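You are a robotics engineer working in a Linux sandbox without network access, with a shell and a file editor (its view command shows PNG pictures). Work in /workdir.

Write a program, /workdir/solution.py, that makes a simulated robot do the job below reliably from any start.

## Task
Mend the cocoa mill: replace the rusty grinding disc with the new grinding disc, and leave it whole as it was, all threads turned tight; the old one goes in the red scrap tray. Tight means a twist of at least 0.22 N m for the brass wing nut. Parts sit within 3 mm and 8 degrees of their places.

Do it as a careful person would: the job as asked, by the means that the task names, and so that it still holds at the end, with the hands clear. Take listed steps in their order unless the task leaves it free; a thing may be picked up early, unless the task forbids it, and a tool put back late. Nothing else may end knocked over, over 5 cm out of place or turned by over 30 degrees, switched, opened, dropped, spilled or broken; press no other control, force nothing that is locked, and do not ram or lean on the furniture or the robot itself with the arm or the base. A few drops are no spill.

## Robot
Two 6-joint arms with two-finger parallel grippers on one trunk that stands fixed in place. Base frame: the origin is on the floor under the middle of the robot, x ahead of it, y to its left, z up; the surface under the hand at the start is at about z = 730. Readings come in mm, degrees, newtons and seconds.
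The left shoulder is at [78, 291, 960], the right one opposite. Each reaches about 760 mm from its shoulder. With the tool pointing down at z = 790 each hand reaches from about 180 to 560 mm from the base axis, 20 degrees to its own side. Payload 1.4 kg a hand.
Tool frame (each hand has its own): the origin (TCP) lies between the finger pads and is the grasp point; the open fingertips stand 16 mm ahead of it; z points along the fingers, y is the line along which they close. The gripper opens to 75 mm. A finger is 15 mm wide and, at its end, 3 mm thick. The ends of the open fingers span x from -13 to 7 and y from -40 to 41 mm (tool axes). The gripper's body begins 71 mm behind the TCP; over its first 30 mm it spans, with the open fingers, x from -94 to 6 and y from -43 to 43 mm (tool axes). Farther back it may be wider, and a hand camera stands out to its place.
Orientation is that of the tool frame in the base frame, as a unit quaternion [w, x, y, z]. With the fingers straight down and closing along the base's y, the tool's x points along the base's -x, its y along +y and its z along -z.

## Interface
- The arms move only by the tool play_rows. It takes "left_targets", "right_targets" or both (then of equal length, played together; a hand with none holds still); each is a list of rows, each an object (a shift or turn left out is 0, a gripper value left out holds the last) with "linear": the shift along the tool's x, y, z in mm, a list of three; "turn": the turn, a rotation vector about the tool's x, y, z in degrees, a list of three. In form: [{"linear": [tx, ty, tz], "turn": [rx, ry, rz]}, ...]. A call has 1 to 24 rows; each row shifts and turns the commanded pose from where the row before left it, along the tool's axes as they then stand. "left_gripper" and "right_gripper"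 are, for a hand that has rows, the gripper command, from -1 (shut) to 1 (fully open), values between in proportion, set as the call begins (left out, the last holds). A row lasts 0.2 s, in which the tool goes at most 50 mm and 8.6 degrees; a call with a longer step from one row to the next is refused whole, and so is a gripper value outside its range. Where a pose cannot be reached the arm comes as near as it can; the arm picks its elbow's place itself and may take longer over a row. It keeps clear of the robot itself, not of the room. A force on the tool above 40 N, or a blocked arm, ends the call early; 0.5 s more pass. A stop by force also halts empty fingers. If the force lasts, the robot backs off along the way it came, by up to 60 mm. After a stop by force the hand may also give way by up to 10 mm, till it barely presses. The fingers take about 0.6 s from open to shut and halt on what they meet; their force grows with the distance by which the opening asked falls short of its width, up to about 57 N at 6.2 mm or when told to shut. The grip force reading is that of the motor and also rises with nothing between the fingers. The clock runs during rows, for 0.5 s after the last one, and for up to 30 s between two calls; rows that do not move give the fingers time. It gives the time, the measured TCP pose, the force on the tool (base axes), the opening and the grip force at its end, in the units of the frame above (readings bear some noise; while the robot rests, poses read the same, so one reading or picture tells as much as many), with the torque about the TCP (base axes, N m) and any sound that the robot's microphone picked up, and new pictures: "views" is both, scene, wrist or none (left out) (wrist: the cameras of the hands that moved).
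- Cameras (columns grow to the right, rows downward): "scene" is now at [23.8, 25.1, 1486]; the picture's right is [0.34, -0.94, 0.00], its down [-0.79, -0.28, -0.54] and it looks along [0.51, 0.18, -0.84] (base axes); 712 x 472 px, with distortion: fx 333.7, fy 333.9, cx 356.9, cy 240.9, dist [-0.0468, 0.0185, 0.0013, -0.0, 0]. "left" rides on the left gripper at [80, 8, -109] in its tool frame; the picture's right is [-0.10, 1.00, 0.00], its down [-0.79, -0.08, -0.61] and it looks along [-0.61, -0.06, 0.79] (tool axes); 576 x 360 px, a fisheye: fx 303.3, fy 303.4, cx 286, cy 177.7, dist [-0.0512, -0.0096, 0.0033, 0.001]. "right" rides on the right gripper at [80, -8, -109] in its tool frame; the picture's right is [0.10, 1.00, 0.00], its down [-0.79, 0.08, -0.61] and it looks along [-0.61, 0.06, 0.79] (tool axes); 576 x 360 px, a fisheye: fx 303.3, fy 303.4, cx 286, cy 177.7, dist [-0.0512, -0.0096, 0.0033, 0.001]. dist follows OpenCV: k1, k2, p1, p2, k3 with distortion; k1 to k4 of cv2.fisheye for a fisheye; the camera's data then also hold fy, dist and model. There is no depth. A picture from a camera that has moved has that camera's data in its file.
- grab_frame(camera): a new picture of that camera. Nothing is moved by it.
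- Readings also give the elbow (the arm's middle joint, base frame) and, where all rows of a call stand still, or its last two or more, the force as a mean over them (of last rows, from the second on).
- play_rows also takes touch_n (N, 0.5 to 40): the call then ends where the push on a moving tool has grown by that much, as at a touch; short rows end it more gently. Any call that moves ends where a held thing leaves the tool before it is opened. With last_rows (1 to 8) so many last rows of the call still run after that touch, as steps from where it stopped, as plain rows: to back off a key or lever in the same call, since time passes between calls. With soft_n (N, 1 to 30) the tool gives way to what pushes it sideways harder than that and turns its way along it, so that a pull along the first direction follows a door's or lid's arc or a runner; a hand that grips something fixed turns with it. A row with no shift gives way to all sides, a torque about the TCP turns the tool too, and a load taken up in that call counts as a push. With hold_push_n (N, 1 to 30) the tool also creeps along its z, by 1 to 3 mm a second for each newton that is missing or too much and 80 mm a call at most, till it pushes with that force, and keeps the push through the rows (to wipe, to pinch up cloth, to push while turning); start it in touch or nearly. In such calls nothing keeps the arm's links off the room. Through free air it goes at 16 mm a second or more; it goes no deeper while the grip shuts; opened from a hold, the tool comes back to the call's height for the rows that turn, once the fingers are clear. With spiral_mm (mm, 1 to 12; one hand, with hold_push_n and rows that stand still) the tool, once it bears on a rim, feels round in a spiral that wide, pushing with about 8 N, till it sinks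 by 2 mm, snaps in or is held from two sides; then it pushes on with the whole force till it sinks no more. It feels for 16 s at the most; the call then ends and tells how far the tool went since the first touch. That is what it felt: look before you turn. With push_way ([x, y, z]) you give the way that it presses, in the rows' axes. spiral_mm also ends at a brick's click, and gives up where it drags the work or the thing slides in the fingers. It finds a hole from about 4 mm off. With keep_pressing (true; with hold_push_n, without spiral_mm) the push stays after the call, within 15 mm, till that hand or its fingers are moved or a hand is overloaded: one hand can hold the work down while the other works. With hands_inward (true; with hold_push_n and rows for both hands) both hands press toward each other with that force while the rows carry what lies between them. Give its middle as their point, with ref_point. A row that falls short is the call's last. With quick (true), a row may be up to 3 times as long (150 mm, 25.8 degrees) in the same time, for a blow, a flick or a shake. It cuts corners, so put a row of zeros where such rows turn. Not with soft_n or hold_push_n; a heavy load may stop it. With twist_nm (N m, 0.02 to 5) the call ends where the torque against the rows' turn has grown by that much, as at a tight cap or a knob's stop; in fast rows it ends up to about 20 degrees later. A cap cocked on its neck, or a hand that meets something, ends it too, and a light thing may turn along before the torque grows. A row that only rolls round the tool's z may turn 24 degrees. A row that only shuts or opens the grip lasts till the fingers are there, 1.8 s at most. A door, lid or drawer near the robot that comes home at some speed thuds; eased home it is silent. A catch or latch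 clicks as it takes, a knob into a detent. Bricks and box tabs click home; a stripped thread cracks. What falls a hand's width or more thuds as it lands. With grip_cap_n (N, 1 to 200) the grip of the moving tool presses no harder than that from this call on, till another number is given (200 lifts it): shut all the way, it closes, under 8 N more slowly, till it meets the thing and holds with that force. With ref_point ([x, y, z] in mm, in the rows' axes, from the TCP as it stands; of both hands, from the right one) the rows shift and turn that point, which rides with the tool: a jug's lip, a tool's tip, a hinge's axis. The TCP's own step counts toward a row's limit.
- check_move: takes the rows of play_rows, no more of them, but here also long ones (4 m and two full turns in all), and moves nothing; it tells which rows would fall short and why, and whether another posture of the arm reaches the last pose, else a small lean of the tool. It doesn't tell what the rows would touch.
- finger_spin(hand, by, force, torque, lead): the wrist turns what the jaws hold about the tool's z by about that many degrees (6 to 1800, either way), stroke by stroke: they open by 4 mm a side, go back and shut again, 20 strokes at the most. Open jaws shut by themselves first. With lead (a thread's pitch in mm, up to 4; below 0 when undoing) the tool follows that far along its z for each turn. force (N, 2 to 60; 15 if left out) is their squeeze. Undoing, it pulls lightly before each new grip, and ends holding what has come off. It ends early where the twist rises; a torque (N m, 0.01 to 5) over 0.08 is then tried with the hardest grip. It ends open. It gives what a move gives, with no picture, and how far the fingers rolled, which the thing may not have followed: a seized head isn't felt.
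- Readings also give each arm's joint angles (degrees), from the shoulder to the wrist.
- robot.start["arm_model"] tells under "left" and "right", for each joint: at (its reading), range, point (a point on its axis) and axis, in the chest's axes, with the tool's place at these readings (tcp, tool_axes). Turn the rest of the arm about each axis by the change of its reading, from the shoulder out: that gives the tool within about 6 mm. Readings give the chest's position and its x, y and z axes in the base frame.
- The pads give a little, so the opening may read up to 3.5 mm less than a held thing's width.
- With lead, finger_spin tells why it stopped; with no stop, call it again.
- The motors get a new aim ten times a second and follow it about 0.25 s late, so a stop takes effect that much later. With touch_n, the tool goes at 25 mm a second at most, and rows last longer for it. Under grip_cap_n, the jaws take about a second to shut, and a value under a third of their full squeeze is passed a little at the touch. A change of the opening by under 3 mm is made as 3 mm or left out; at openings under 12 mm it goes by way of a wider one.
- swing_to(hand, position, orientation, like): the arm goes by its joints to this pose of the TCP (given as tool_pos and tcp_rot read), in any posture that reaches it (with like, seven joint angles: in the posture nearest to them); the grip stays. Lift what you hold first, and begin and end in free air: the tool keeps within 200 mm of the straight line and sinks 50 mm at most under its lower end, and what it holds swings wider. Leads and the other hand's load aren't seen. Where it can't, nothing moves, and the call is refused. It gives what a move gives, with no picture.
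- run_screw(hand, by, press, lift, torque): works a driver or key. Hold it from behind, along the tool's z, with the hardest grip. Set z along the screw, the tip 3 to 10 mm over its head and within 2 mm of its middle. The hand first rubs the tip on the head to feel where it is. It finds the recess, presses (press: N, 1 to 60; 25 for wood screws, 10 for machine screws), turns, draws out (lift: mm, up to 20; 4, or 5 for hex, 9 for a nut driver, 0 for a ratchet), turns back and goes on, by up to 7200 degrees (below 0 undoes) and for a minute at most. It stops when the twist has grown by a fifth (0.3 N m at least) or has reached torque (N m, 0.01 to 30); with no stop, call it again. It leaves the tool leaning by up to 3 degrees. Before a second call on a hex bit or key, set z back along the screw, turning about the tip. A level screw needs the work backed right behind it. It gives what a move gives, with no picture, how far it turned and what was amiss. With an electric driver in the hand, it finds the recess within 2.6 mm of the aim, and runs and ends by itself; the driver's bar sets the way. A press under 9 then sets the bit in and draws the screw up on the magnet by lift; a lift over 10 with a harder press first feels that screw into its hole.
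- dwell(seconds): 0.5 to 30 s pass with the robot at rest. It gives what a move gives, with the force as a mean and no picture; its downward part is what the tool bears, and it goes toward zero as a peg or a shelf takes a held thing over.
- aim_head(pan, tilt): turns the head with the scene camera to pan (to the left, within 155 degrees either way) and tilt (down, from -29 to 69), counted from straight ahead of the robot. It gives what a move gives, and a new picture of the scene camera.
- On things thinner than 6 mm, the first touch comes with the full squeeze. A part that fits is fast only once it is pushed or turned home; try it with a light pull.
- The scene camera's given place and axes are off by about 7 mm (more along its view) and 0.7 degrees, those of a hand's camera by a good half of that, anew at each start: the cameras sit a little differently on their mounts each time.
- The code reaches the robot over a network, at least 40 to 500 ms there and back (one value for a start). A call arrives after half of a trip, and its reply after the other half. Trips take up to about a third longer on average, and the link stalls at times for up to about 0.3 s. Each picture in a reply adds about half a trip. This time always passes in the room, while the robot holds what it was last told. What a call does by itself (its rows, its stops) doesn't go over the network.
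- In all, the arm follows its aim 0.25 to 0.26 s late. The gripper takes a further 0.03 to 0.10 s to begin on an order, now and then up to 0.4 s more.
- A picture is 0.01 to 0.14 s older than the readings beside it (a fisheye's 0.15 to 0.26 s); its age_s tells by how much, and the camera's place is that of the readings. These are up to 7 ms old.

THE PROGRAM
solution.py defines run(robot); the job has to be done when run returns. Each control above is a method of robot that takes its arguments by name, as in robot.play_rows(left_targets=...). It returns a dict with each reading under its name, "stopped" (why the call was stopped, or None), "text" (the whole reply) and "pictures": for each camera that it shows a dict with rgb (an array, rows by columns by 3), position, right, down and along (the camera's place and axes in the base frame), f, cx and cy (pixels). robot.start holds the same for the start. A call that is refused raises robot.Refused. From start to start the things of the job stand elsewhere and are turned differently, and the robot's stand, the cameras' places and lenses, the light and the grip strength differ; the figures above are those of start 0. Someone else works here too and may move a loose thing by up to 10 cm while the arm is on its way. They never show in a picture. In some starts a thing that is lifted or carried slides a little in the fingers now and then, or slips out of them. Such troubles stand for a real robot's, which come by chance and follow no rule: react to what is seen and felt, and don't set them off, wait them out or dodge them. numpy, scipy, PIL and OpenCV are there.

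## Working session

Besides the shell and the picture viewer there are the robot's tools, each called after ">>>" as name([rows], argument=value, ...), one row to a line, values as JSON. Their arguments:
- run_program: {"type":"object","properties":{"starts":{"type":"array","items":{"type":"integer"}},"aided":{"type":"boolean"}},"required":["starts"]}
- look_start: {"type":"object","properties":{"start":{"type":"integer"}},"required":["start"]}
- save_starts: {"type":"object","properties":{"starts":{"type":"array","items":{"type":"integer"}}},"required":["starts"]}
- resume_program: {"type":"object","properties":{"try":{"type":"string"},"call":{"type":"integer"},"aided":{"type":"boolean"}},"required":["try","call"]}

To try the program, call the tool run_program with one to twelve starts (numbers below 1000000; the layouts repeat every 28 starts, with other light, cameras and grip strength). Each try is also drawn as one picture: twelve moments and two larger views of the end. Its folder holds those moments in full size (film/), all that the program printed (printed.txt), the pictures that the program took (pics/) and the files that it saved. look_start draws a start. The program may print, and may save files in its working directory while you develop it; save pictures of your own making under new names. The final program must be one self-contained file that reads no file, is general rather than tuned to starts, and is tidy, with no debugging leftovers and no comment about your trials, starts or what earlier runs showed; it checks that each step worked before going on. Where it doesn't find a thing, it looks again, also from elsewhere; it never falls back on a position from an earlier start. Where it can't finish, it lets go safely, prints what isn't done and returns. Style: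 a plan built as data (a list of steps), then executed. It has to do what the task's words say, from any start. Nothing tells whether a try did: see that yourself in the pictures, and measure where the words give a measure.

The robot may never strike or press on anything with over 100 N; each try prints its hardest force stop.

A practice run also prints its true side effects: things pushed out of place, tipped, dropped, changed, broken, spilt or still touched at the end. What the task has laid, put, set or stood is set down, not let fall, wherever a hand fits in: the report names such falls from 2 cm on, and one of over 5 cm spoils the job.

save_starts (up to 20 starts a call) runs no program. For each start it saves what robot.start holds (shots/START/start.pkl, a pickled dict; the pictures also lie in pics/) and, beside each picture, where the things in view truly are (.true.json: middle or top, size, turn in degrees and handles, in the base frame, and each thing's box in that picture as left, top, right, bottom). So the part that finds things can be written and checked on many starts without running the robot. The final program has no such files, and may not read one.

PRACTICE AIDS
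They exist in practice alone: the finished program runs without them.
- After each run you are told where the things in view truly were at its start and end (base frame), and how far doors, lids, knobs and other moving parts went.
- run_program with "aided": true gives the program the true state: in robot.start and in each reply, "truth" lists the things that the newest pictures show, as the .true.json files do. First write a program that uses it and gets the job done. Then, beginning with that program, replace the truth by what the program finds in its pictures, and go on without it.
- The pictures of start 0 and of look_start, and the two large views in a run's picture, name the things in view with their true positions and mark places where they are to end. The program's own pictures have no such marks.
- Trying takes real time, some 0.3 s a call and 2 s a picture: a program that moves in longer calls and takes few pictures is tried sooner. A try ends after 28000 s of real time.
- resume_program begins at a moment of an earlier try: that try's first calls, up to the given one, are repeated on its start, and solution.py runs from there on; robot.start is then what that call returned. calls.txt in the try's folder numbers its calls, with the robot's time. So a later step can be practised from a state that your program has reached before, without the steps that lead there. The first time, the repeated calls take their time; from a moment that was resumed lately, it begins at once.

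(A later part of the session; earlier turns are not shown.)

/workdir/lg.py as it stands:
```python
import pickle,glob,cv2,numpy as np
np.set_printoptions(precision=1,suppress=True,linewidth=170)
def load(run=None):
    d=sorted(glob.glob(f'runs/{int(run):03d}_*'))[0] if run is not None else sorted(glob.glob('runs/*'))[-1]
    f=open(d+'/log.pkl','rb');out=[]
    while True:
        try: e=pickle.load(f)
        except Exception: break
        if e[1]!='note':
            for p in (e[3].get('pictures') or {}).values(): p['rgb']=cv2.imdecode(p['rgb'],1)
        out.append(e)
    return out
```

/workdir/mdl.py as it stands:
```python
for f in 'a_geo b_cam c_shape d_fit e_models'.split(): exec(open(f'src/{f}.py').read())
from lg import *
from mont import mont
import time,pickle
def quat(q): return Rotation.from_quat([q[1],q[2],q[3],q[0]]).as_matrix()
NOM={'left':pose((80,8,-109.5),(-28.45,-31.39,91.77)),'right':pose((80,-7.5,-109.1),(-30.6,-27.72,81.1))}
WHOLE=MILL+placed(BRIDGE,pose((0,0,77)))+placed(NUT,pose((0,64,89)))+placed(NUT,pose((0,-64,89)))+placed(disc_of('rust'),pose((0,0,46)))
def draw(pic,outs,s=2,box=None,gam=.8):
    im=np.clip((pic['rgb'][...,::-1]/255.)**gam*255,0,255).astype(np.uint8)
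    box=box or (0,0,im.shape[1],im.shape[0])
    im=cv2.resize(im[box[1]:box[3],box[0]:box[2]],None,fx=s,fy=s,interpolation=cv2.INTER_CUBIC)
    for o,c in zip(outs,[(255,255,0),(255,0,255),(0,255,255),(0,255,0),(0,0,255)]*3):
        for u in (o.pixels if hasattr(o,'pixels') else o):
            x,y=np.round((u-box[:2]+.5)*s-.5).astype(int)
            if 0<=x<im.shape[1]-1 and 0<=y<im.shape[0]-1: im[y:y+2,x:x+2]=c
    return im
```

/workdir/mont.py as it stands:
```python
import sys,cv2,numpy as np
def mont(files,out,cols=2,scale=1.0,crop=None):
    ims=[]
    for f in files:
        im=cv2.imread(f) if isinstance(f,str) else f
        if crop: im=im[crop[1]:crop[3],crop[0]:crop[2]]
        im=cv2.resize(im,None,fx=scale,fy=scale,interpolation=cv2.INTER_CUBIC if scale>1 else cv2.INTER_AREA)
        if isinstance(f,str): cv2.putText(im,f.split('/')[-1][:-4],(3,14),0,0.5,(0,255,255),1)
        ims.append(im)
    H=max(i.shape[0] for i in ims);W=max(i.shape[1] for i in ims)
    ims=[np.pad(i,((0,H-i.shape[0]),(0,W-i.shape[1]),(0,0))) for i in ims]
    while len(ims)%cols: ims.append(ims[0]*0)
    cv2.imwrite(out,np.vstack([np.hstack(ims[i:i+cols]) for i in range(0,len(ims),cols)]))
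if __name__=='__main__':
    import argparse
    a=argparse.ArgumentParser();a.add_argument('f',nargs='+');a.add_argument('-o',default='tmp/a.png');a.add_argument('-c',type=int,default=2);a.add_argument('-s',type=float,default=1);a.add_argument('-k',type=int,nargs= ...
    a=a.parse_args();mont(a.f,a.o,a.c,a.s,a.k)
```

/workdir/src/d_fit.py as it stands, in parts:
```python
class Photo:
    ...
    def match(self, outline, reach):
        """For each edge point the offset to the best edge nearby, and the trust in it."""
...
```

```bash
cd /workdir && python3 - <<'E'
from mdl import *
from collections import Counter
for run in (5,6,7):
    L=load(run)
    print(run,Counter((r['stopped'],r['text'][:150]) for n,name,kw,r in L if name=='play_rows'))
L=load(6)
for n,name,kw,r in L:
    if name=='play_rows' and 295<=n<=303:
        rows=kw['right_targets'];print(n,len(rows),np.sum([x['linear'] for x in rows],0),np.sum([x['turn'] for x in rows],0),r['right_tool_pos'],r['clock'],r['right_contact_force'])
print(r.keys())
E
```

```text
5 Counter({(None, 'clock: 2.5\nleft_tool_pos: [293.1, 298.5, 953.6]\nleft_tcp_rot: [0.085, -0.003, 0.996, 0.001]\nleft_contact_force: [2.5, -0.6, 1.6]\nleft_wrist_torque: [0'): 1, (None, 'clock: 5.0\nleft_tool_pos: [293.6, 298.5, 953.5]\nleft_tcp_rot: [0.086, -0.001, 0.996, 0.001]\nleft_contact_force: [3.9, -0.8, 0.8]\nleft_wrist_torque: [0'): 1, (None, 'clock: 8.2\nleft_tool_pos: [331.8, 75.2, 871.6]\nleft_tcp_rot: [0.08, 0.002, 0.997, 0.004]\nleft_contact_force: [-0.6, 1.9, 2.5]\nleft_wrist_torque: [-0.0'): 1, (None, 'clock: 10.9\nleft_tool_pos: [332.7, 74.4, 874.3]\nleft_tcp_rot: [0.075, -0.019, 0.997, -0.016]\nleft_contact_force: [4.2, -3.8, 0.1]\nleft_wrist_torque: ['): 1, (None, 'clock: 12.8\nleft_tool_pos: [337.3, 74.3, 877.8]\nleft_tcp_rot: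 [0.075, -0.028, 0.997, -0.025]\nleft_contact_force: [0.2, -1.4, -2.7]\nleft_wrist_torque: '): 1, (None, 'clock: 14.6\nleft_tool_pos: [335.1, 74.3, 876.1]\nleft_tcp_rot: [0.075, -0.023, 0.997, -0.023]\nleft_contact_force: [3.8, -2.4, 0.4]\nleft_wrist_torque: ['): 1, (None, 'clock: 17.1\nleft_tool_pos: [332.1, 76.2, 839.4]\nleft_tcp_rot: [0.071, -0.019, 0.997, -0.016]\nleft_contact_force: [-0.2, 0.1, 2.3]\nleft_wrist_torque: ['): 1, (None, 'clock: 18.9\nleft_tool_pos: [332.2, 75.0, 838.3]\nleft_tcp_rot: [0.075, -0.016, 0.997, -0.017]\nleft_contact_force: [3.1, -0.9, -1.5]\nleft_wrist_torque: '): 1, (None, 'clock: 20.8\nleft_tool_pos: [337.9, 73.2, 841.7]\nleft_tcp_rot: [0.081, -0.019, 0.996, -0.022]\nleft_contact_force: [-1.0, -0.7, -3.4]\nleft_wrist_torque:'): 1, (None, 'clock: 22.6\nleft_tool_pos: [336.2, 76.9, 843.7]\nleft_tcp_rot: [0.076, -0.022, 0.997, -0.022]\nleft_contact_force: [4.1, -4.4, -0.7]\nleft_wrist_torque: '): 1, (None, 'clock: 24.4\nleft_tool_pos: [335.9, 75.2, 843.9]\nleft_tcp_rot: [0.075, -0.021, 0.997, -0.026]\nleft_contact_force: [5.1, -5.0, 0.5]\nleft_mean force: [4.'): 1, (None, 'clock: 26.2\nleft_tool_pos: [336.0, 75.3, 843.7]\nleft_tcp_rot: [0.075, -0.034, 0.996, -0.024]\nleft_contact_force: [4.2, -1.7, 1.1]\nleft_wrist_torque: ['): 1, (None, 'clock: 27.3\nleft_tool_pos: [336.2, 75.1, 843.6]\nleft_tcp_rot: [0.076, -0.055, 0.995, -0.022]\nleft_contact_force: [4.8, -2.9, 0.7]\nleft_wrist_torque: ['): 1, (None, 'clock: 28.4\nleft_tool_pos: [336.0, 74.8, 843.6]\nleft_tcp_rot: [0.076, -0.073, 0.994, -0.019]\nleft_contact_force: [3.2, -1.7, 1.0]\nleft_wrist_torque: ['): 1, (None, 'clock: 29.4\nleft_tool_pos: [336.2, 74.9, 843.5]\nleft_tcp_rot: [0.076, -0.092, 0.993, -0.016]\nleft_contact_force: [2.5, -1.2, -0.2]\nleft_wrist_torque: '): 1, (None, 'clock: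 30.5\nleft_tool_pos: [336.2, 74.8, 843.5]\nleft_tcp_rot: [0.076, -0.109, 0.991, -0.015]\nleft_contact_force: [0.6, -1.6, 0.1]\nleft_wrist_torque: ['): 1, (None, 'clock: 31.6\nleft_tool_pos: [336.4, 74.8, 843.5]\nleft_tcp_rot: [0.076, -0.127, 0.989, -0.013]\nleft_contact_force: [1.2, -0.6, 0.2]\nleft_wrist_torque: ['): 1, (None, 'clock: 34.3\nleft_tool_pos: [338.9, 73.4, 843.0]\nleft_tcp_rot: [0.058, -0.525, 0.849, 0.033]\nleft_contact_force: [-6.8, 4.2, 0.2]\nleft_wrist_torque: [-'): 1, (None, 'clock: 36.2\nleft_tool_pos: [338.1, 73.9, 844.3]\nleft_tcp_rot: [0.057, -0.532, 0.844, 0.037]\nleft_contact_force: [-5.0, 2.4, -11.5]\nleft_mean force: [-'): 1, (None, 'clock: 37.3\nleft_tool_pos: [338.4, 72.9, 842.6]\nleft_tcp_rot: [0.058, -0.532, 0.844, 0.036]\nleft_contact_force: [-1.6, 1.7, 6.0]\nleft_wrist_torque: [0'): 1, (None, 'clock: 39.0\nleft_tool_pos: [337.0, 74.7, 836.7]\nleft_tcp_rot: [0.054, -0.532, 0.844, 0.043]\nleft_contact_force: [-0.4, -0.6, 2.4]\nleft_mean force: [-0'): 1, (None, 'clock: 42.8\nleft_tool_pos: [340.8, 80.4, 842.7]\nleft_tcp_rot: [0.051, 0.84, 0.532, -0.095]\nleft_contact_force: [-1.9, 2.3, -0.8]\nleft_wrist_torque: [0'): 1, (None, 'clock: 44.2\nleft_tool_pos: [339.7, 80.8, 839.7]\nleft_tcp_rot: [0.051, 0.844, 0.525, -0.097]\nleft_contact_force: [-0.6, -0.8, 2.2]\nleft_mean force: [0.'): 1, (None, 'clock: 46.0\nleft_tool_pos: [337.5, 78.6, 838.7]\nleft_tcp_rot: [0.053, 0.846, 0.521, -0.102]\nleft_contact_force: [-1.1, 0.7, 1.7]\nleft_wrist_torque: [0'): 1, (None, 'clock: 47.6\nleft_tool_pos: [333.7, 81.5, 836.1]\nleft_tcp_rot: [0.047, 0.846, 0.521, -0.104]\nleft_contact_force: [4.9, -2.1, -0.6]\nleft_wrist_torque: ['): 1, (None, 'clock: 49.3\nleft_tool_pos: [337.6, 78.0, 840.3]\nleft_tcp_rot: [0.053, 0.845, 0.522, -0.102]\nleft_contact_force: [0.2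, 0.7, -3.5]\nleft_wrist_torque: [0'): 1, (None, 'clock: 51.6\nleft_tool_pos: [337.2, 78.2, 840.6]\nleft_tcp_rot: [0.052, 0.845, 0.523, -0.103]\nleft_contact_force: [2.0, 0.0, -0.5]\nleft_mean force: [2.0'): 1, (None, 'clock: 57.6\nleft_tool_pos: [337.2, 73.2, 841.4]\nleft_tcp_rot: [0.069, -0.358, 0.931, 0.019]\nleft_contact_force: [-4.5, 3.4, 0.3]\nleft_wrist_torque: [0'): 1, (None, 'clock: 59.1\nleft_tool_pos: [338.0, 73.0, 841.2]\nleft_tcp_rot: [0.058, -0.522, 0.85, 0.039]\nleft_contact_force: [-4.8, 3.5, 0.6]\nleft_wrist_torque: [0.'): 1, (None, 'clock: 61.0\nleft_tool_pos: [337.9, 73.7, 842.5]\nleft_tcp_rot: [0.058, -0.53, 0.845, 0.041]\nleft_contact_force: [-3.3, 1.1, -11.4]\nleft_mean force: [-3'): 1, (None, 'clock: 62.0\nleft_tool_pos: [338.1, 73.0, 841.2]\nleft_tcp_rot: [0.06, -0.531, 0.844, 0.04]\nleft_contact_force: [3.8, -2.6, 5.1]\nleft_wrist_torque: [0.0'): 1, (None, 'clock: 64.1\nleft_tool_pos: [334.0, 76.3, 836.9]\nleft_tcp_rot: [0.057, -0.533, 0.843, 0.046]\nleft_contact_force: [-0.3, -0.6, 1.3]\nleft_mean force: [1.'): 1, (None, 'clock: 68.0\nleft_tool_pos: [339.9, 79.1, 843.7]\nleft_tcp_rot: [0.053, 0.84, 0.532, -0.094]\nleft_contact_force: [-2.5, 1.6, -1.5]\nleft_wrist_torque: [-'): 1, (None, 'clock: 69.2\nleft_tool_pos: [336.5, 81.3, 836.5]\nleft_tcp_rot: [0.047, 0.843, 0.526, -0.097]\nleft_contact_force: [0.4, 1.0, 1.5]\nleft_mean force: [0.1,'): 1, (None, 'clock: 71.0\nleft_tool_pos: [335.0, 78.3, 836.9]\nleft_tcp_rot: [0.049, 0.85, 0.515, -0.102]\nleft_contact_force: [0.4, -1.1, 0.3]\nleft_wrist_torque: [0.'): 1, (None, 'clock: 72.7\nleft_tool_pos: [333.4, 79.8, 838.9]\nleft_tcp_rot: [0.045, 0.848, 0.516, -0.108]\nleft_contact_force: [-0.2, -0.2, -2.6]\nleft_wrist_torque: '): 1, (None, 'clock: 74.4\nleft_tool_pos: [339.4, 78.1, 844.4]\nleft_tcp_rot: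 [0.059, 0.848, 0.517, -0.1]\nleft_contact_force: [0.2, -1.7, -2.2]\nleft_wrist_torque: [0.'): 1, (None, 'clock: 76.1\nleft_tool_pos: [340.3, 79.2, 843.7]\nleft_tcp_rot: [0.058, 0.848, 0.518, -0.099]\nleft_contact_force: [-2.7, 1.4, 1.3]\nleft_wrist_torque: [0'): 1, (None, 'clock: 77.7\nleft_tool_pos: [338.8, 79.9, 843.6]\nleft_tcp_rot: [0.055, 0.847, 0.518, -0.102]\nleft_contact_force: [-4.2, 1.6, 0.5]\nleft_mean force: [-4.'): 1, (None, 'clock: 83.9\nleft_tool_pos: [337.8, 73.6, 845.0]\nleft_tcp_rot: [0.065, -0.36, 0.931, 0.018]\nleft_contact_force: [-4.3, 3.6, -0.3]\nleft_wrist_torque: [-'): 1, (None, 'clock: 85.3\nleft_tool_pos: [338.8, 73.3, 845.2]\nleft_tcp_rot: [0.055, -0.525, 0.848, 0.036]\nleft_contact_force: [-3.5, 2.5, 1.4]\nleft_wrist_torque: [0'): 1, (None, 'clock: 87.3\nleft_tool_pos: [338.4, 74.2, 846.3]\nleft_tcp_rot: [0.055, -0.531, 0.845, 0.039]\nleft_contact_force: [-2.5, 1.5, -10.0]\nleft_mean force: [-'): 1, (None, 'clock: 88.3\nleft_tool_pos: [338.5, 72.8, 844.8]\nleft_tcp_rot: [0.057, -0.532, 0.844, 0.036]\nleft_contact_force: [2.7, -1.8, 7.2]\nleft_wrist_torque: [0'): 1, (None, 'clock: 90.0\nleft_tool_pos: [334.9, 76.4, 837.7]\nleft_tcp_rot: [0.054, -0.534, 0.843, 0.043]\nleft_contact_force: [-1.1, 0.7, 1.8]\nleft_mean force: [0.0'): 1, (None, 'clock: 93.9\nleft_tool_pos: [339.8, 79.8, 846.4]\nleft_tcp_rot: [0.054, 0.839, 0.534, -0.095]\nleft_contact_force: [-2.0, 1.7, -0.5]\nleft_wrist_torque: ['): 1, (None, 'clock: 95.1\nleft_tool_pos: [337.2, 81.3, 839.8]\nleft_tcp_rot: [0.049, 0.843, 0.527, -0.096]\nleft_contact_force: [0.9, 0.9, 2.1]\nleft_mean force: [-0.0'): 1, (None, 'clock: 97.0\nleft_tool_pos: [334.9, 80.2, 838.3]\nleft_tcp_rot: [0.051, 0.83, 0.546, -0.099]\nleft_contact_force: [1.7, 0.0, 0.4]\nleft_wrist_torque: [0.0'): 1, (None, 'clock: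 98.8\nleft_tool_pos: [335.3, 80.7, 839.8]\nleft_tcp_rot: [0.053, 0.827, 0.55, -0.101]\nleft_contact_force: [-0.2, 1.3, -2.2]\nleft_wrist_torque: [-'): 1, (None, 'clock: 100.5\nleft_tool_pos: [337.6, 78.5, 842.7]\nleft_tcp_rot: [0.056, 0.828, 0.549, -0.102]\nleft_contact_force: [0.6, -0.3, -2.5]\nleft_wrist_torque: '): 1, (None, 'clock: 102.3\nleft_tool_pos: [334.5, 81.8, 841.3]\nleft_tcp_rot: [0.049, 0.831, 0.544, -0.105]\nleft_contact_force: [3.4, -3.2, -0.2]\nleft_wrist_torque: '): 1, (None, 'clock: 103.9\nleft_tool_pos: [337.4, 80.6, 840.9]\nleft_tcp_rot: [0.056, 0.832, 0.543, -0.103]\nleft_contact_force: [4.3, -4.0, 0.2]\nleft_mean force: [3.'): 1, (None, 'clock: 110.0\nleft_tool_pos: [336.8, 74.0, 842.5]\nleft_tcp_rot: [0.067, -0.364, 0.929, 0.015]\nleft_contact_force: [-4.3, 1.7, -3.7]\nleft_wrist_torque: '): 1, (None, 'clock: 111.5\nleft_tool_pos: [337.8, 73.2, 842.4]\nleft_tcp_rot: [0.056, -0.525, 0.849, 0.034]\nleft_contact_force: [-4.7, 2.9, 0.1]\nleft_wrist_torque: ['): 1, (None, 'clock: 113.5\nleft_tool_pos: [338.0, 74.0, 843.6]\nleft_tcp_rot: [0.057, -0.532, 0.844, 0.036]\nleft_contact_force: [-3.6, 1.0, -12.3]\nleft_mean force: ['): 1, (None, 'clock: 114.5\nleft_tool_pos: [338.7, 73.5, 842.0]\nleft_tcp_rot: [0.058, -0.533, 0.843, 0.035]\nleft_contact_force: [-0.2, -0.8, 4.6]\nleft_wrist_torque: '): 1, (None, 'clock: 116.2\nleft_tool_pos: [337.2, 74.8, 836.5]\nleft_tcp_rot: [0.054, -0.533, 0.844, 0.042]\nleft_contact_force: [0.4, 0.3, 1.9]\nleft_mean force: [-0.'): 1, (None, 'clock: 120.0\nleft_tool_pos: [339.7, 79.9, 846.2]\nleft_tcp_rot: [0.052, 0.84, 0.531, -0.096]\nleft_contact_force: [-0.9, 1.7, -0.6]\nleft_wrist_torque: ['): 1, (None, 'clock: 121.3\nleft_tool_pos: [336.4, 80.9, 841.3]\nleft_tcp_rot: [0.047, 0.844, 0.526, -0.098]\nleft_contact_force: [0.6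, 1.5, 1.5]\nleft_mean force: [0.4'): 1, (None, 'clock: 123.2\nleft_tool_pos: [335.8, 78.4, 840.7]\nleft_tcp_rot: [0.052, 0.838, 0.533, -0.102]\nleft_contact_force: [1.3, 0.8, 1.5]\nleft_wrist_torque: [0'): 1, (None, 'clock: 124.9\nleft_tool_pos: [336.4, 79.6, 841.3]\nleft_tcp_rot: [0.053, 0.836, 0.536, -0.103]\nleft_contact_force: [0.8, -1.7, -3.9]\nleft_wrist_torque: '): 1, (None, 'clock: 126.6\nleft_tool_pos: [337.0, 79.4, 843.2]\nleft_tcp_rot: [0.054, 0.836, 0.536, -0.103]\nleft_contact_force: [0.7, -0.3, -3.1]\nleft_wrist_torque: '): 1, (None, 'clock: 128.2\nleft_tool_pos: [337.8, 79.1, 843.6]\nleft_tcp_rot: [0.056, 0.838, 0.534, -0.102]\nleft_contact_force: [0.6, -0.5, -3.7]\nleft_wrist_torque: '): 1, (None, 'clock: 129.9\nleft_tool_pos: [337.9, 79.0, 843.7]\nleft_tcp_rot: [0.055, 0.839, 0.532, -0.102]\nleft_contact_force: [-2.1, -0.1, -0.6]\nleft_mean force: ['): 1, (None, 'clock: 136.1\nleft_tool_pos: [337.8, 74.3, 844.8]\nleft_tcp_rot: [0.069, -0.367, 0.928, 0.017]\nleft_contact_force: [-2.3, 1.3, 0.5]\nleft_wrist_torque: ['): 1, (None, 'clock: 137.5\nleft_tool_pos: [338.4, 74.3, 844.5]\nleft_tcp_rot: [0.059, -0.526, 0.848, 0.038]\nleft_contact_force: [-6.1, 4.0, 0.8]\nleft_wrist_torque: ['): 1, (None, 'clock: 139.3\nleft_tool_pos: [337.6, 74.1, 845.6]\nleft_tcp_rot: [0.059, -0.534, 0.843, 0.039]\nleft_contact_force: [-2.9, 2.5, -12.8]\nleft_mean force: ['): 1, (None, 'clock: 140.4\nleft_tool_pos: [338.8, 73.9, 844.2]\nleft_tcp_rot: [0.06, -0.534, 0.842, 0.038]\nleft_contact_force: [-0.2, -0.4, 6.1]\nleft_wrist_torque: ['): 1, (None, 'clock: 142.1\nleft_tool_pos: [334.9, 76.5, 840.5]\nleft_tcp_rot: [0.057, -0.534, 0.842, 0.045]\nleft_contact_force: [0.4, 0.4, 2.7]\nleft_mean force: [-0.'): 1, (None, 'clock: 145.9\nleft_tool_pos: [339.3, 80.8, 846.1]\nleft_tcp_rot: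 [0.052, 0.84, 0.532, -0.094]\nleft_contact_force: [-1.0, 2.2, -1.0]\nleft_wrist_torque: ['): 1, (None, 'clock: 147.2\nleft_tool_pos: [336.5, 81.4, 841.1]\nleft_tcp_rot: [0.047, 0.844, 0.526, -0.096]\nleft_contact_force: [1.3, 0.8, 2.6]\nleft_mean force: [0.3'): 1, (None, 'clock: 149.1\nleft_tool_pos: [335.0, 79.2, 840.3]\nleft_tcp_rot: [0.051, 0.835, 0.538, -0.101]\nleft_contact_force: [1.2, 0.3, 1.2]\nleft_wrist_torque: [0'): 1, (None, 'clock: 150.7\nleft_tool_pos: [335.9, 80.7, 840.9]\nleft_tcp_rot: [0.051, 0.833, 0.541, -0.102]\nleft_contact_force: [0.4, 0.5, -3.3]\nleft_wrist_torque: ['): 1, (None, 'clock: 152.4\nleft_tool_pos: [336.6, 80.7, 842.8]\nleft_tcp_rot: [0.053, 0.834, 0.539, -0.102]\nleft_contact_force: [0.4, -0.9, -2.6]\nleft_wrist_torque: '): 1, (None, 'clock: 154.0\nleft_tool_pos: [337.6, 80.2, 843.7]\nleft_tcp_rot: [0.054, 0.834, 0.539, -0.102]\nleft_contact_force: [-0.1, -1.1, -2.5]\nleft_wrist_torque:'): 1, (None, 'clock: 155.7\nleft_tool_pos: [338.3, 79.8, 844.0]\nleft_tcp_rot: [0.057, 0.834, 0.539, -0.1]\nleft_contact_force: [-1.1, -0.8, -0.1]\nleft_mean force: [-0'): 1, (None, 'clock: 161.8\nleft_tool_pos: [337.4, 73.9, 844.9]\nleft_tcp_rot: [0.071, -0.363, 0.929, 0.016]\nleft_contact_force: [-4.2, 1.5, 0.1]\nleft_wrist_torque: ['): 1, (None, 'clock: 163.3\nleft_tool_pos: [338.2, 73.6, 844.7]\nleft_tcp_rot: [0.058, -0.526, 0.848, 0.035]\nleft_contact_force: [-5.9, 3.3, -0.2]\nleft_wrist_torque: '): 1, (None, 'clock: 165.2\nleft_tool_pos: [338.0, 74.1, 846.0]\nleft_tcp_rot: [0.057, -0.532, 0.844, 0.037]\nleft_contact_force: [-5.7, 2.8, -13.4]\nleft_mean force: ['): 1, (None, 'clock: 166.2\nleft_tool_pos: [338.3, 73.1, 844.4]\nleft_tcp_rot: [0.059, -0.532, 0.844, 0.036]\nleft_contact_force: [-2.2, 2.0, 3.6]\nleft_wrist_torque: ['): 1, (None, 'clock: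 167.9\nleft_tool_pos: [337.3, 74.1, 841.4]\nleft_tcp_rot: [0.057, -0.532, 0.844, 0.04]\nleft_contact_force: [-1.0, 0.7, 1.9]\nleft_mean force: [-1.'): 1, (None, 'clock: 171.8\nleft_tool_pos: [340.3, 80.8, 847.4]\nleft_tcp_rot: [0.054, 0.84, 0.532, -0.095]\nleft_contact_force: [-2.0, 2.6, -0.5]\nleft_wrist_torque: ['): 1, (None, 'clock: 173.0\nleft_tool_pos: [338.9, 82.0, 839.8]\nleft_tcp_rot: [0.048, 0.845, 0.524, -0.098]\nleft_contact_force: [-0.5, 0.5, 2.1]\nleft_mean force: [-0'): 1, (None, 'clock: 174.9\nleft_tool_pos: [336.5, 79.8, 839.6]\nleft_tcp_rot: [0.05, 0.844, 0.523, -0.105]\nleft_contact_force: [2.0, -1.1, 1.9]\nleft_wrist_torque: [0'): 1, (None, 'clock: 176.6\nleft_tool_pos: [333.3, 80.5, 839.0]\nleft_tcp_rot: [0.046, 0.846, 0.521, -0.106]\nleft_contact_force: [3.9, -3.7, -1.4]\nleft_wrist_torque: '): 1, (None, 'clock: 178.4\nleft_tool_pos: [337.0, 79.1, 844.4]\nleft_tcp_rot: [0.053, 0.847, 0.52, -0.1]\nleft_contact_force: [0.0, 0.1, -2.6]\nleft_wrist_torque: [-0.'): 1, (None, 'clock: 180.7\nleft_tool_pos: [337.8, 78.8, 844.7]\nleft_tcp_rot: [0.055, 0.847, 0.519, -0.1]\nleft_contact_force: [2.9, -0.6, 0.2]\nleft_mean force: [1.18'): 1, (None, 'clock: 186.7\nleft_tool_pos: [337.0, 72.9, 845.2]\nleft_tcp_rot: [0.07, -0.357, 0.931, 0.018]\nleft_contact_force: [-3.9, 3.1, -2.2]\nleft_wrist_torque: ['): 1, (None, 'clock: 188.2\nleft_tool_pos: [338.1, 72.8, 845.4]\nleft_tcp_rot: [0.058, -0.522, 0.85, 0.037]\nleft_contact_force: [-3.1, 1.3, -1.0]\nleft_wrist_torque: ['): 1, (None, 'clock: 190.1\nleft_tool_pos: [337.8, 73.6, 846.4]\nleft_tcp_rot: [0.058, -0.53, 0.845, 0.039]\nleft_contact_force: [-3.1, 0.7, -12.5]\nleft_mean force: [-'): 1, (None, 'clock: 191.2\nleft_tool_pos: [338.4, 73.3, 845.1]\nleft_tcp_rot: [0.059, -0.531, 0.845, 0.038]\nleft_contact_force: [-0.3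, -1.3, 5.1]\nleft_wrist_torque: '): 1, (None, 'clock: 192.8\nleft_tool_pos: [336.4, 75.0, 842.8]\nleft_tcp_rot: [0.057, -0.531, 0.844, 0.042]\nleft_contact_force: [-0.8, -0.4, 2.4]\nleft_mean force: [-'): 1, (None, 'clock: 196.7\nleft_tool_pos: [339.4, 80.3, 847.0]\nleft_tcp_rot: [0.053, 0.84, 0.531, -0.095]\nleft_contact_force: [-2.1, 2.9, 0.0]\nleft_wrist_torque: [0'): 1})
< truncated 33546 characters > [0.096, 0.012, 0.995, -0.014]\nleft_contact_force: [0.7, 0.0, 0.6]\nleft_mean force: [0.'): 1, (None, 'clock: 473.4\nleft_tool_pos: [292.5, 294.6, 938.6]\nleft_tcp_rot: [0.096, 0.012, 0.995, -0.014]\nleft_contact_force: [0.7, -0.2, -0.4]\nleft_wrist_torque:'): 1, (None, 'clock: 474.9\nleft_tool_pos: [292.5, 294.6, 938.6]\nleft_tcp_rot: [0.096, 0.012, 0.995, -0.014]\nleft_contact_force: [0.0, -0.6, 0.3]\nleft_wrist_torque: '): 1, (None, 'clock: 476.1\nleft_tool_pos: [292.5, 294.6, 938.6]\nleft_tcp_rot: [0.096, 0.012, 0.995, -0.014]\nleft_contact_force: [0.4, 0.1, 0.2]\nleft_mean force: [0.'): 1, (None, 'clock: 477.2\nleft_tool_pos: [292.5, 294.6, 938.6]\nleft_tcp_rot: [0.096, 0.012, 0.995, -0.014]\nleft_contact_force: [0.8, 0.6, -0.4]\nleft_wrist_torque: '): 1, (None, 'clock: 478.9\nleft_tool_pos: [292.5, 294.6, 938.6]\nleft_tcp_rot: [0.096, 0.012, 0.995, -0.014]\nleft_contact_force: [-0.6, 0.5, -0.1]\nleft_mean force: ['): 1, (None, 'clock: 482.8\nleft_tool_pos: [292.5, 294.6, 938.6]\nleft_tcp_rot: [0.096, 0.012, 0.995, -0.014]\nleft_contact_force: [1.3, 1.3, 0.2]\nleft_mean force: [0.'): 1, (None, 'clock: 484.6\nleft_tool_pos: [292.4, 294.6, 938.6]\nleft_tcp_rot: [0.096, 0.012, 0.995, -0.014]\nleft_contact_force: [-0.3, 0.1, 0.2]\nleft_wrist_torque: '): 1, (None, 'clock: 485.7\nleft_tool_pos: [292.4, 294.6, 938.6]\nleft_tcp_rot: [0.096, 0.012, 0.995, -0.014]\nleft_contact_force: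 [0.6, -1.0, -0.3]\nleft_wrist_torque:'): 1, (None, 'clock: 487.5\nleft_tool_pos: [292.4, 294.6, 938.6]\nleft_tcp_rot: [0.096, 0.012, 0.995, -0.014]\nleft_contact_force: [0.2, 0.2, 0.6]\nleft_mean force: [0.'): 1, (None, 'clock: 493.0\nleft_tool_pos: [292.4, 294.5, 938.6]\nleft_tcp_rot: [0.096, 0.012, 0.995, -0.014]\nleft_contact_force: [0.2, 0.0, -0.8]\nleft_wrist_torque: '): 1, (None, 'clock: 494.7\nleft_tool_pos: [292.4, 294.6, 938.6]\nleft_tcp_rot: [0.096, 0.012, 0.995, -0.014]\nleft_contact_force: [0.8, 0.3, -0.2]\nleft_wrist_torque: '): 1, (None, 'clock: 495.9\nleft_tool_pos: [292.4, 294.5, 938.6]\nleft_tcp_rot: [0.096, 0.012, 0.995, -0.014]\nleft_contact_force: [0.3, -0.1, -0.6]\nleft_mean force: ['): 1, (None, 'clock: 497.1\nleft_tool_pos: [292.4, 294.5, 938.6]\nleft_tcp_rot: [0.096, 0.012, 0.995, -0.014]\nleft_contact_force: [0.6, -0.9, -0.1]\nleft_wrist_torque:'): 1, (None, 'clock: 501.8\nleft_tool_pos: [292.4, 294.5, 938.7]\nleft_tcp_rot: [0.096, 0.012, 0.995, -0.014]\nleft_contact_force: [0.1, 0.5, -0.1]\nleft_mean force: [-'): 1, (None, 'clock: 505.6\nleft_tool_pos: [292.4, 294.5, 938.7]\nleft_tcp_rot: [0.096, 0.012, 0.995, -0.014]\nleft_contact_force: [-0.3, -0.6, -0.2]\nleft_wrist_torque'): 1, (None, 'clock: 508.6\nleft_tool_pos: [292.4, 294.5, 938.7]\nleft_tcp_rot: [0.096, 0.012, 0.995, -0.014]\nleft_contact_force: [1.1, -1.2, -0.5]\nleft_mean force: ['): 1, (None, 'clock: 511.8\nleft_tool_pos: [292.3, 294.5, 938.7]\nleft_tcp_rot: [0.096, 0.012, 0.995, -0.015]\nleft_contact_force: [0.3, -0.3, 0.9]\nleft_mean force: [0'): 1, (None, 'clock: 513.1\nleft_tool_pos: [292.3, 294.5, 938.7]\nleft_tcp_rot: [0.096, 0.012, 0.995, -0.015]\nleft_contact_force: [0.2, -0.1, 0.2]\nleft_wrist_torque: '): 1, (None, 'clock: 515.4\nleft_tool_pos: [292.3, 294.5, 938.7]\nleft_tcp_rot: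 [0.096, 0.012, 0.995, -0.015]\nleft_contact_force: [1.1, -0.2, -0.5]\nleft_wrist_torque:'): 1, (None, 'clock: 518.1\nleft_tool_pos: [292.3, 294.5, 938.7]\nleft_tcp_rot: [0.096, 0.012, 0.995, -0.015]\nleft_contact_force: [0.5, 0.9, -0.2]\nleft_mean force: [0'): 1, (None, 'clock: 521.7\nleft_tool_pos: [292.3, 294.5, 938.7]\nleft_tcp_rot: [0.096, 0.012, 0.995, -0.015]\nleft_contact_force: [-0.2, -0.1, -0.2]\nleft_mean force: '): 1, (None, 'clock: 524.9\nleft_tool_pos: [292.3, 294.5, 938.7]\nleft_tcp_rot: [0.096, 0.012, 0.995, -0.015]\nleft_contact_force: [0.8, 0.5, 0.0]\nleft_wrist_torque: ['): 1, (None, 'clock: 528.1\nleft_tool_pos: [292.3, 294.5, 938.7]\nleft_tcp_rot: [0.096, 0.012, 0.995, -0.015]\nleft_contact_force: [0.9, 0.1, -0.4]\nleft_wrist_torque: '): 1, (None, 'clock: 530.6\nleft_tool_pos: [292.3, 294.5, 938.7]\nleft_tcp_rot: [0.096, 0.012, 0.995, -0.015]\nleft_contact_force: [-0.2, -0.6, 0.3]\nleft_wrist_torque:'): 1, (None, 'clock: 532.4\nleft_tool_pos: [292.3, 294.5, 938.7]\nleft_tcp_rot: [0.096, 0.012, 0.995, -0.015]\nleft_contact_force: [-0.7, 0.3, -0.2]\nleft_wrist_torque:'): 1, (None, 'clock: 534.2\nleft_tool_pos: [292.3, 294.5, 938.8]\nleft_tcp_rot: [0.096, 0.012, 0.995, -0.015]\nleft_contact_force: [0.5, 0.7, 0.5]\nleft_wrist_torque: ['): 1, (None, 'clock: 536.0\nleft_tool_pos: [292.3, 294.5, 938.8]\nleft_tcp_rot: [0.096, 0.012, 0.995, -0.015]\nleft_contact_force: [0.4, -0.6, -0.2]\nleft_wrist_torque:'): 1, (None, 'clock: 538.7\nleft_tool_pos: [292.3, 294.5, 938.8]\nleft_tcp_rot: [0.096, 0.012, 0.995, -0.015]\nleft_contact_force: [0.2, -0.1, 0.1]\nleft_mean force: [0'): 1, (None, 'clock: 540.9\nleft_tool_pos: [292.1, 294.5, 938.9]\nleft_tcp_rot: [0.096, 0.012, 0.995, -0.015]\nleft_contact_force: [0.2, -0.7, -1.4]\nleft_wrist_torque:'): 1, (None, 'clock: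 543.1\nleft_tool_pos: [292.1, 294.5, 938.9]\nleft_tcp_rot: [0.096, 0.012, 0.995, -0.015]\nleft_contact_force: [0.2, 0.0, 0.0]\nleft_wrist_torque: ['): 1, (None, 'clock: 545.2\nleft_tool_pos: [292.1, 294.5, 938.9]\nleft_tcp_rot: [0.096, 0.012, 0.995, -0.015]\nleft_contact_force: [0.8, -0.1, 0.0]\nleft_wrist_torque: '): 1, (None, 'clock: 547.5\nleft_tool_pos: [292.1, 294.5, 938.9]\nleft_tcp_rot: [0.096, 0.012, 0.995, -0.015]\nleft_contact_force: [0.5, -0.3, 0.4]\nleft_wrist_torque: '): 1, (None, 'clock: 549.6\nleft_tool_pos: [292.1, 294.4, 938.9]\nleft_tcp_rot: [0.096, 0.012, 0.995, -0.015]\nleft_contact_force: [-0.3, 0.7, 0.5]\nleft_wrist_torque: '): 1, (None, 'clock: 550.9\nleft_tool_pos: [292.1, 294.5, 938.9]\nleft_tcp_rot: [0.096, 0.012, 0.995, -0.015]\nleft_contact_force: [0.1, 0.3, -0.7]\nleft_wrist_torque: '): 1, (None, 'clock: 554.7\nleft_tool_pos: [330.2, 72.2, 857.9]\nleft_tcp_rot: [0.315, 0.647, 0.627, -0.298]\nleft_contact_force: [-3.9, 1.8, 0.7]\nleft_mean force: [-4'): 1, (None, 'clock: 558.9\nleft_tool_pos: [295.9, 293.8, 938.3]\nleft_tcp_rot: [0.097, 0.009, 0.995, -0.012]\nleft_contact_force: [-2.6, -0.2, -3.4]\nleft_wrist_torque'): 1, (None, 'clock: 562.6\nleft_tool_pos: [295.4, 294.3, 938.2]\nleft_tcp_rot: [0.096, 0.008, 0.995, -0.011]\nleft_contact_force: [-3.7, -1.1, -2.6]\nleft_wrist_torque'): 1, (None, 'clock: 566.7\nleft_tool_pos: [329.9, 74.1, 859.2]\nleft_tcp_rot: [0.314, 0.646, 0.627, -0.301]\nleft_contact_force: [-3.2, 1.4, 0.2]\nleft_mean force: [-4'): 1, (None, 'clock: 570.8\nleft_tool_pos: [297.8, 295.5, 937.5]\nleft_tcp_rot: [0.096, 0.008, 0.995, -0.015]\nleft_contact_force: [-3.7, 0.3, -2.3]\nleft_wrist_torque:'): 1, (None, 'clock: 574.5\nleft_tool_pos: [296.9, 295.8, 938.0]\nleft_tcp_rot: [0.094, 0.006, 0.995, -0.014]\nleft_contact_force: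 [-4.3, -1.5, -3.2]\nleft_wrist_torque'): 1, (None, 'clock: 576.5\nleft_tool_pos: [297.0, 295.9, 938.1]\nleft_tcp_rot: [0.094, 0.006, 0.995, -0.014]\nleft_contact_force: [-4.1, -0.7, -1.3]\nleft_wrist_torque'): 1, (None, 'clock: 578.8\nleft_tool_pos: [297.2, 296.0, 938.2]\nleft_tcp_rot: [0.095, 0.006, 0.995, -0.014]\nleft_contact_force: [-3.6, -0.4, -2.0]\nleft_wrist_torque'): 1, (None, 'clock: 581.1\nleft_tool_pos: [297.4, 296.0, 938.4]\nleft_tcp_rot: [0.095, 0.006, 0.995, -0.014]\nleft_contact_force: [-4.1, -0.3, -1.9]\nleft_mean force: '): 1, (None, 'clock: 582.4\nleft_tool_pos: [297.4, 296.1, 938.3]\nleft_tcp_rot: [0.095, 0.006, 0.995, -0.014]\nleft_contact_force: [-2.8, -0.3, -1.4]\nleft_wrist_torque'): 1, (None, 'clock: 584.6\nleft_tool_pos: [297.5, 296.1, 938.4]\nleft_tcp_rot: [0.095, 0.005, 0.995, -0.014]\nleft_contact_force: [-2.5, 0.8, -1.3]\nleft_wrist_torque:'): 1, (None, 'clock: 586.9\nleft_tool_pos: [297.7, 296.2, 938.5]\nleft_tcp_rot: [0.096, 0.005, 0.995, -0.014]\nleft_contact_force: [-2.4, -0.1, -1.4]\nleft_mean force: '): 1, (None, 'clock: 590.4\nleft_tool_pos: [297.9, 296.3, 938.7]\nleft_tcp_rot: [0.096, 0.005, 0.995, -0.014]\nleft_contact_force: [-2.8, -0.4, -2.2]\nleft_mean force: '): 1, (None, 'clock: 594.9\nleft_tool_pos: [298.2, 296.6, 939.1]\nleft_tcp_rot: [0.096, 0.005, 0.995, -0.013]\nleft_contact_force: [-2.6, -0.5, -1.6]\nleft_mean force: '): 1, (None, 'clock: 598.3\nleft_tool_pos: [298.3, 296.6, 939.2]\nleft_tcp_rot: [0.096, 0.004, 0.995, -0.013]\nleft_contact_force: [-2.3, -0.1, -0.6]\nleft_wrist_torque'): 1})
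7 Counter({(None, 'clock: 602.4\nleft_tool_pos: [298.5, 296.6, 939.2]\nleft_tcp_rot: [0.097, 0.004, 0.995, -0.013]\nleft_contact_force: [-2.5, -0.3, -0.8]\nleft_wrist_torque'): 1, (None, 'clock: 604.9\nleft_tool_pos: [298.6, 296.7, 939.2]\nleft_tcp_rot: [0.097, 0.004, 0.995, -0.013]\nleft_contact_force: [-1.4, -0.7, -0.8]\nleft_mean force: '): 1, (None, 'clock: 607.2\nleft_tool_pos: [298.7, 296.7, 939.3]\nleft_tcp_rot: [0.097, 0.004, 0.995, -0.013]\nleft_contact_force: [-1.8, -1.3, -1.1]\nleft_wrist_torque'): 1, (None, 'clock: 609.1\nleft_tool_pos: [298.8, 296.8, 939.4]\nleft_tcp_rot: [0.097, 0.004, 0.995, -0.013]\nleft_contact_force: [-1.9, -0.1, -0.4]\nleft_wrist_torque'): 1, (None, 'clock: 611.0\nleft_tool_pos: [299.0, 296.8, 939.5]\nleft_tcp_rot: [0.097, 0.004, 0.995, -0.013]\nleft_contact_force: [-2.8, 0.4, -0.8]\nleft_wrist_torque:'): 1, (None, 'clock: 612.8\nleft_tool_pos: [299.0, 296.8, 939.6]\nleft_tcp_rot: [0.097, 0.004, 0.995, -0.013]\nleft_contact_force: [-2.2, 0.5, -1.0]\nleft_wrist_torque:'): 1, (None, 'clock: 614.7\nleft_tool_pos: [299.1, 296.8, 939.6]\nleft_tcp_rot: [0.097, 0.004, 0.995, -0.013]\nleft_contact_force: [-1.7, -0.2, -1.0]\nleft_wrist_torque'): 1, (None, 'clock: 616.4\nleft_tool_pos: [299.1, 296.9, 939.6]\nleft_tcp_rot: [0.097, 0.004, 0.995, -0.013]\nleft_contact_force: [-1.5, -0.5, -1.1]\nleft_mean force: '): 1, (None, 'clock: 618.5\nleft_tool_pos: [299.2, 296.9, 939.7]\nleft_tcp_rot: [0.097, 0.004, 0.995, -0.013]\nleft_contact_force: [-2.6, 0.0, -0.3]\nleft_wrist_torque:'): 1, (None, 'clock: 620.6\nleft_tool_pos: [299.3, 296.9, 939.7]\nleft_tcp_rot: [0.097, 0.003, 0.995, -0.013]\nleft_contact_force: [-2.5, -0.5, -1.0]\nleft_wrist_torque'): 1, (None, 'clock: 622.6\nleft_tool_pos: [299.3, 296.9, 939.8]\nleft_tcp_rot: [0.097, 0.003, 0.995, -0.013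]\nleft_contact_force: [-1.9, -0.4, -1.2]\nleft_wrist_torque'): 1, (None, 'clock: 625.5\nleft_tool_pos: [299.4, 297.0, 939.8]\nleft_tcp_rot: [0.097, 0.003, 0.995, -0.013]\nleft_contact_force: [-1.6, 0.2, -0.5]\nleft_wrist_torque:'): 1, (None, 'clock: 627.1\nleft_tool_pos: [299.4, 297.0, 939.8]\nleft_tcp_rot: [0.097, 0.003, 0.995, -0.013]\nleft_contact_force: [-1.6, -0.2, -0.4]\nleft_wrist_torque'): 1, (None, 'clock: 630.8\nleft_tool_pos: [299.5, 297.0, 939.9]\nleft_tcp_rot: [0.097, 0.003, 0.995, -0.013]\nleft_contact_force: [-1.4, -0.6, -1.1]\nleft_wrist_torque'): 1, (None, 'clock: 634.8\nleft_tool_pos: [333.1, 74.2, 834.2]\nleft_tcp_rot: [0.298, 0.641, 0.643, -0.296]\nleft_contact_force: [-4.4, 2.2, 1.7]\nleft_mean force: [-3'): 1, (None, 'clock: 639.0\nleft_tool_pos: [295.0, 298.9, 938.5]\nleft_tcp_rot: [0.085, 0.0, 0.996, -0.004]\nleft_contact_force: [-4.3, -0.5, -2.7]\nleft_wrist_torque: '): 1, (None, 'clock: 642.6\nleft_tool_pos: [294.8, 299.1, 938.8]\nleft_tcp_rot: [0.085, -0.001, 0.996, -0.003]\nleft_contact_force: [-3.7, -1.0, -1.3]\nleft_wrist_torqu'): 1, (None, 'clock: 646.1\nleft_tool_pos: [295.1, 299.3, 939.0]\nleft_tcp_rot: [0.085, -0.002, 0.996, -0.003]\nleft_contact_force: [-3.6, -0.7, -2.0]\nleft_wrist_torqu'): 1, (None, 'clock: 649.0\nleft_tool_pos: [295.6, 299.3, 939.0]\nleft_tcp_rot: [0.086, -0.002, 0.996, -0.003]\nleft_contact_force: [-3.0, -1.0, -2.1]\nleft_wrist_torqu'): 1, (None, 'clock: 650.7\nleft_tool_pos: [295.7, 299.4, 939.1]\nleft_tcp_rot: [0.086, -0.002, 0.996, -0.003]\nleft_contact_force: [-2.9, -0.3, -1.5]\nleft_mean force:'): 1, (None, 'clock: 652.8\nleft_tool_pos: [295.9, 299.4, 939.2]\nleft_tcp_rot: [0.085, -0.002, 0.996, -0.002]\nleft_contact_force: [-2.9, 0.1, -2.2]\nleft_wrist_torque'): 1, (None, 'clock: 655.7\nleft_tool_pos: [296.1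, 299.5, 939.3]\nleft_tcp_rot: [0.085, -0.002, 0.996, -0.002]\nleft_contact_force: [-2.6, -0.7, -1.3]\nleft_mean force:'): 1, (None, 'clock: 659.2\nleft_tool_pos: [296.1, 299.7, 939.6]\nleft_tcp_rot: [0.086, -0.002, 0.996, -0.002]\nleft_contact_force: [-1.9, -0.2, -0.7]\nleft_mean force:'): 1, (None, 'clock: 663.6\nleft_tool_pos: [296.3, 299.8, 939.8]\nleft_tcp_rot: [0.086, -0.003, 0.996, -0.002]\nleft_contact_force: [-2.5, -0.5, -1.0]\nleft_mean force:'): 1, (None, 'clock: 666.8\nleft_tool_pos: [296.5, 299.8, 939.9]\nleft_tcp_rot: [0.086, -0.003, 0.996, -0.002]\nleft_contact_force: [-2.4, -0.3, -0.9]\nleft_mean force:'): 1, (None, 'clock: 668.9\nleft_tool_pos: [296.6, 299.9, 940.0]\nleft_tcp_rot: [0.086, -0.003, 0.996, -0.002]\nleft_contact_force: [-3.0, -0.3, -1.0]\nleft_wrist_torqu'): 1, (None, 'clock: 671.3\nleft_tool_pos: [296.6, 299.9, 940.0]\nleft_tcp_rot: [0.086, -0.003, 0.996, -0.002]\nleft_contact_force: [-1.6, -0.4, -0.3]\nleft_mean force:'): 1, (None, 'clock: 674.2\nleft_tool_pos: [296.7, 300.0, 940.1]\nleft_tcp_rot: [0.087, -0.003, 0.996, -0.002]\nleft_contact_force: [-2.4, -0.2, -1.8]\nleft_mean force:'): 1, (None, 'clock: 676.6\nleft_tool_pos: [296.8, 300.0, 940.1]\nleft_tcp_rot: [0.087, -0.003, 0.996, -0.002]\nleft_contact_force: [-1.9, -0.4, -0.8]\nleft_wrist_torqu'): 1, (None, 'clock: 679.5\nleft_tool_pos: [296.9, 300.0, 940.2]\nleft_tcp_rot: [0.087, -0.003, 0.996, -0.002]\nleft_contact_force: [-2.1, -0.9, -0.5]\nleft_wrist_torqu'): 1})
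295 15 [29.1 27.9 21.7] [17.6  0.3 89.9] [299.1, -89.1, 866.0] 574.5 [3.9, 2.8, -2.9]
296 7 [54.1  1.  81.9] [ 1.   1.1 -0.2] [261.6, -88.5, 786.5] 576.5 [1.2, -0.3, -0.2]
298 9 [ 3.8  2.6 26.2] [-0.4 -0.4 -0.3] [264.3, -86.2, 776.2] 578.8 [-0.6, -0.2, -0.6]
300 4 [0. 0. 0.] [ 0. -0.  0.] [265.3, -85.9, 776.1] 581.1 [-1.8, -2.4, 1.1]
301 3 [-24.3  11.1 -60.2] [-1.7 -1.9  0.5] [276.8, -75.0, 833.3] 582.4 [-0.1, -0.9, -1.5]
303 5 [-18.   -2.  -87.2] [-0.2 -0.7  0.1] [274.0, -79.4, 918.7] 584.6 [-0.1, -0.6, -2.6]
dict_keys(['stopped', 'text', 'clock', 'left_tool_pos', 'left_tcp_rot', 'left_contact_force', 'left_wrist_torque', 'left_width', 'left_gripper_force', 'left_joint angles', 'left_elbow', 'right_tool_pos', 'right_tcp_rot', 'right_contact_force', 'right_wrist_torque', 'right_width', 'right_gripper_force', 'right_joint angles', 'right_elbow', "right joints allow a turn about the tool's z of", 'chest position', 'chest axes', 'head pan, tilt', 'truth', 'pictures'])
```

```bash
cd /workdir && python3 - <<'E'
from mdl import *
from collections import Counter
import re
L=load(6)+load(7)
C=Counter()
for n,name,kw,r in L:
    if name=='play_rows':
        for line in r['text'].split('\n'):
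            if not re.match(r'(clock|left_|right_|chest|head|truth)',line): C[re.sub(r'-?[\d.]+','#',line)[:160]]+=1
print(C.most_common(12), Counter(r['stopped'] for n,name,kw,r in L if name=='play_rows'))
for n,name,kw,r in L:
    if name=='play_rows' and n==298: print('\n'.join(l[:200] for l in r['text'].split('\n') if not l.startswith(('left','truth')))[:1200]);print(np.array([x['linear']+x['turn'] for x in kw['right_targets']]))
E
```

```text
[("right joints allow a turn about the tool's z of: [#, #]", 155), ("left joints allow a turn about the tool's z of: [#, #]", 123), ("right hand out of reach, approached as far as the arm can: row # (row #: the arm would meet the robot's body; short by # mm and # degrees)", 1)] Counter({None: 278})
clock: 578.8
right_tool_pos: [264.3, -86.2, 776.2]
right_tcp_rot: [0.096, -0.017, 0.995, -0.008]
right_contact_force: [-0.6, -0.2, -0.6]
right_wrist_torque: [-0.03, 0.09, 0.02]
right_width: 23.0
right_gripper_force: 50.7
right_joint angles: [45.2, 22.8, 0.0, 127.2, 22.7, 98.3, 42.8]
right_elbow: [146.0, -213.1, 1203.0]
right hand out of reach, approached as far as the arm can: row 6 (row 6: the arm would meet the robot's body; short by 4.0 mm and 0.0 degrees)
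right joints allow a turn about the tool's z of: [70.0, -120.0]
chest position: [0.0, 0.2, 960.1]
chest axes: [[1.0, 0.0, 0.0], [0.0, 1.0, 0.0], [0.0, 0.0, 1.0]]
head pan, tilt: [1.4, 61.4]
[[-0.7  2.5  6.2 -0.4 -0.4 -0.3]
 [ 0.7  0.   3.3 -0.  -0.   0. ]
 [ 0.7  0.   3.3 -0.  -0.   0. ]
 [ 0.7  0.   3.3 -0.  -0.   0. ]
 [ 0.7  0.   3.3 -0.  -0.   0. ]
 [ 0.7  0.   3.3 -0.  -0.  -0. ]
 [ 0.7  0.   3.3 -0.  -0.  -0. ]
 [ 0.   0.   0.  -0.   0.   0. ]
 [ 0.   0.   0.   0.  -0.   0. ]]
```

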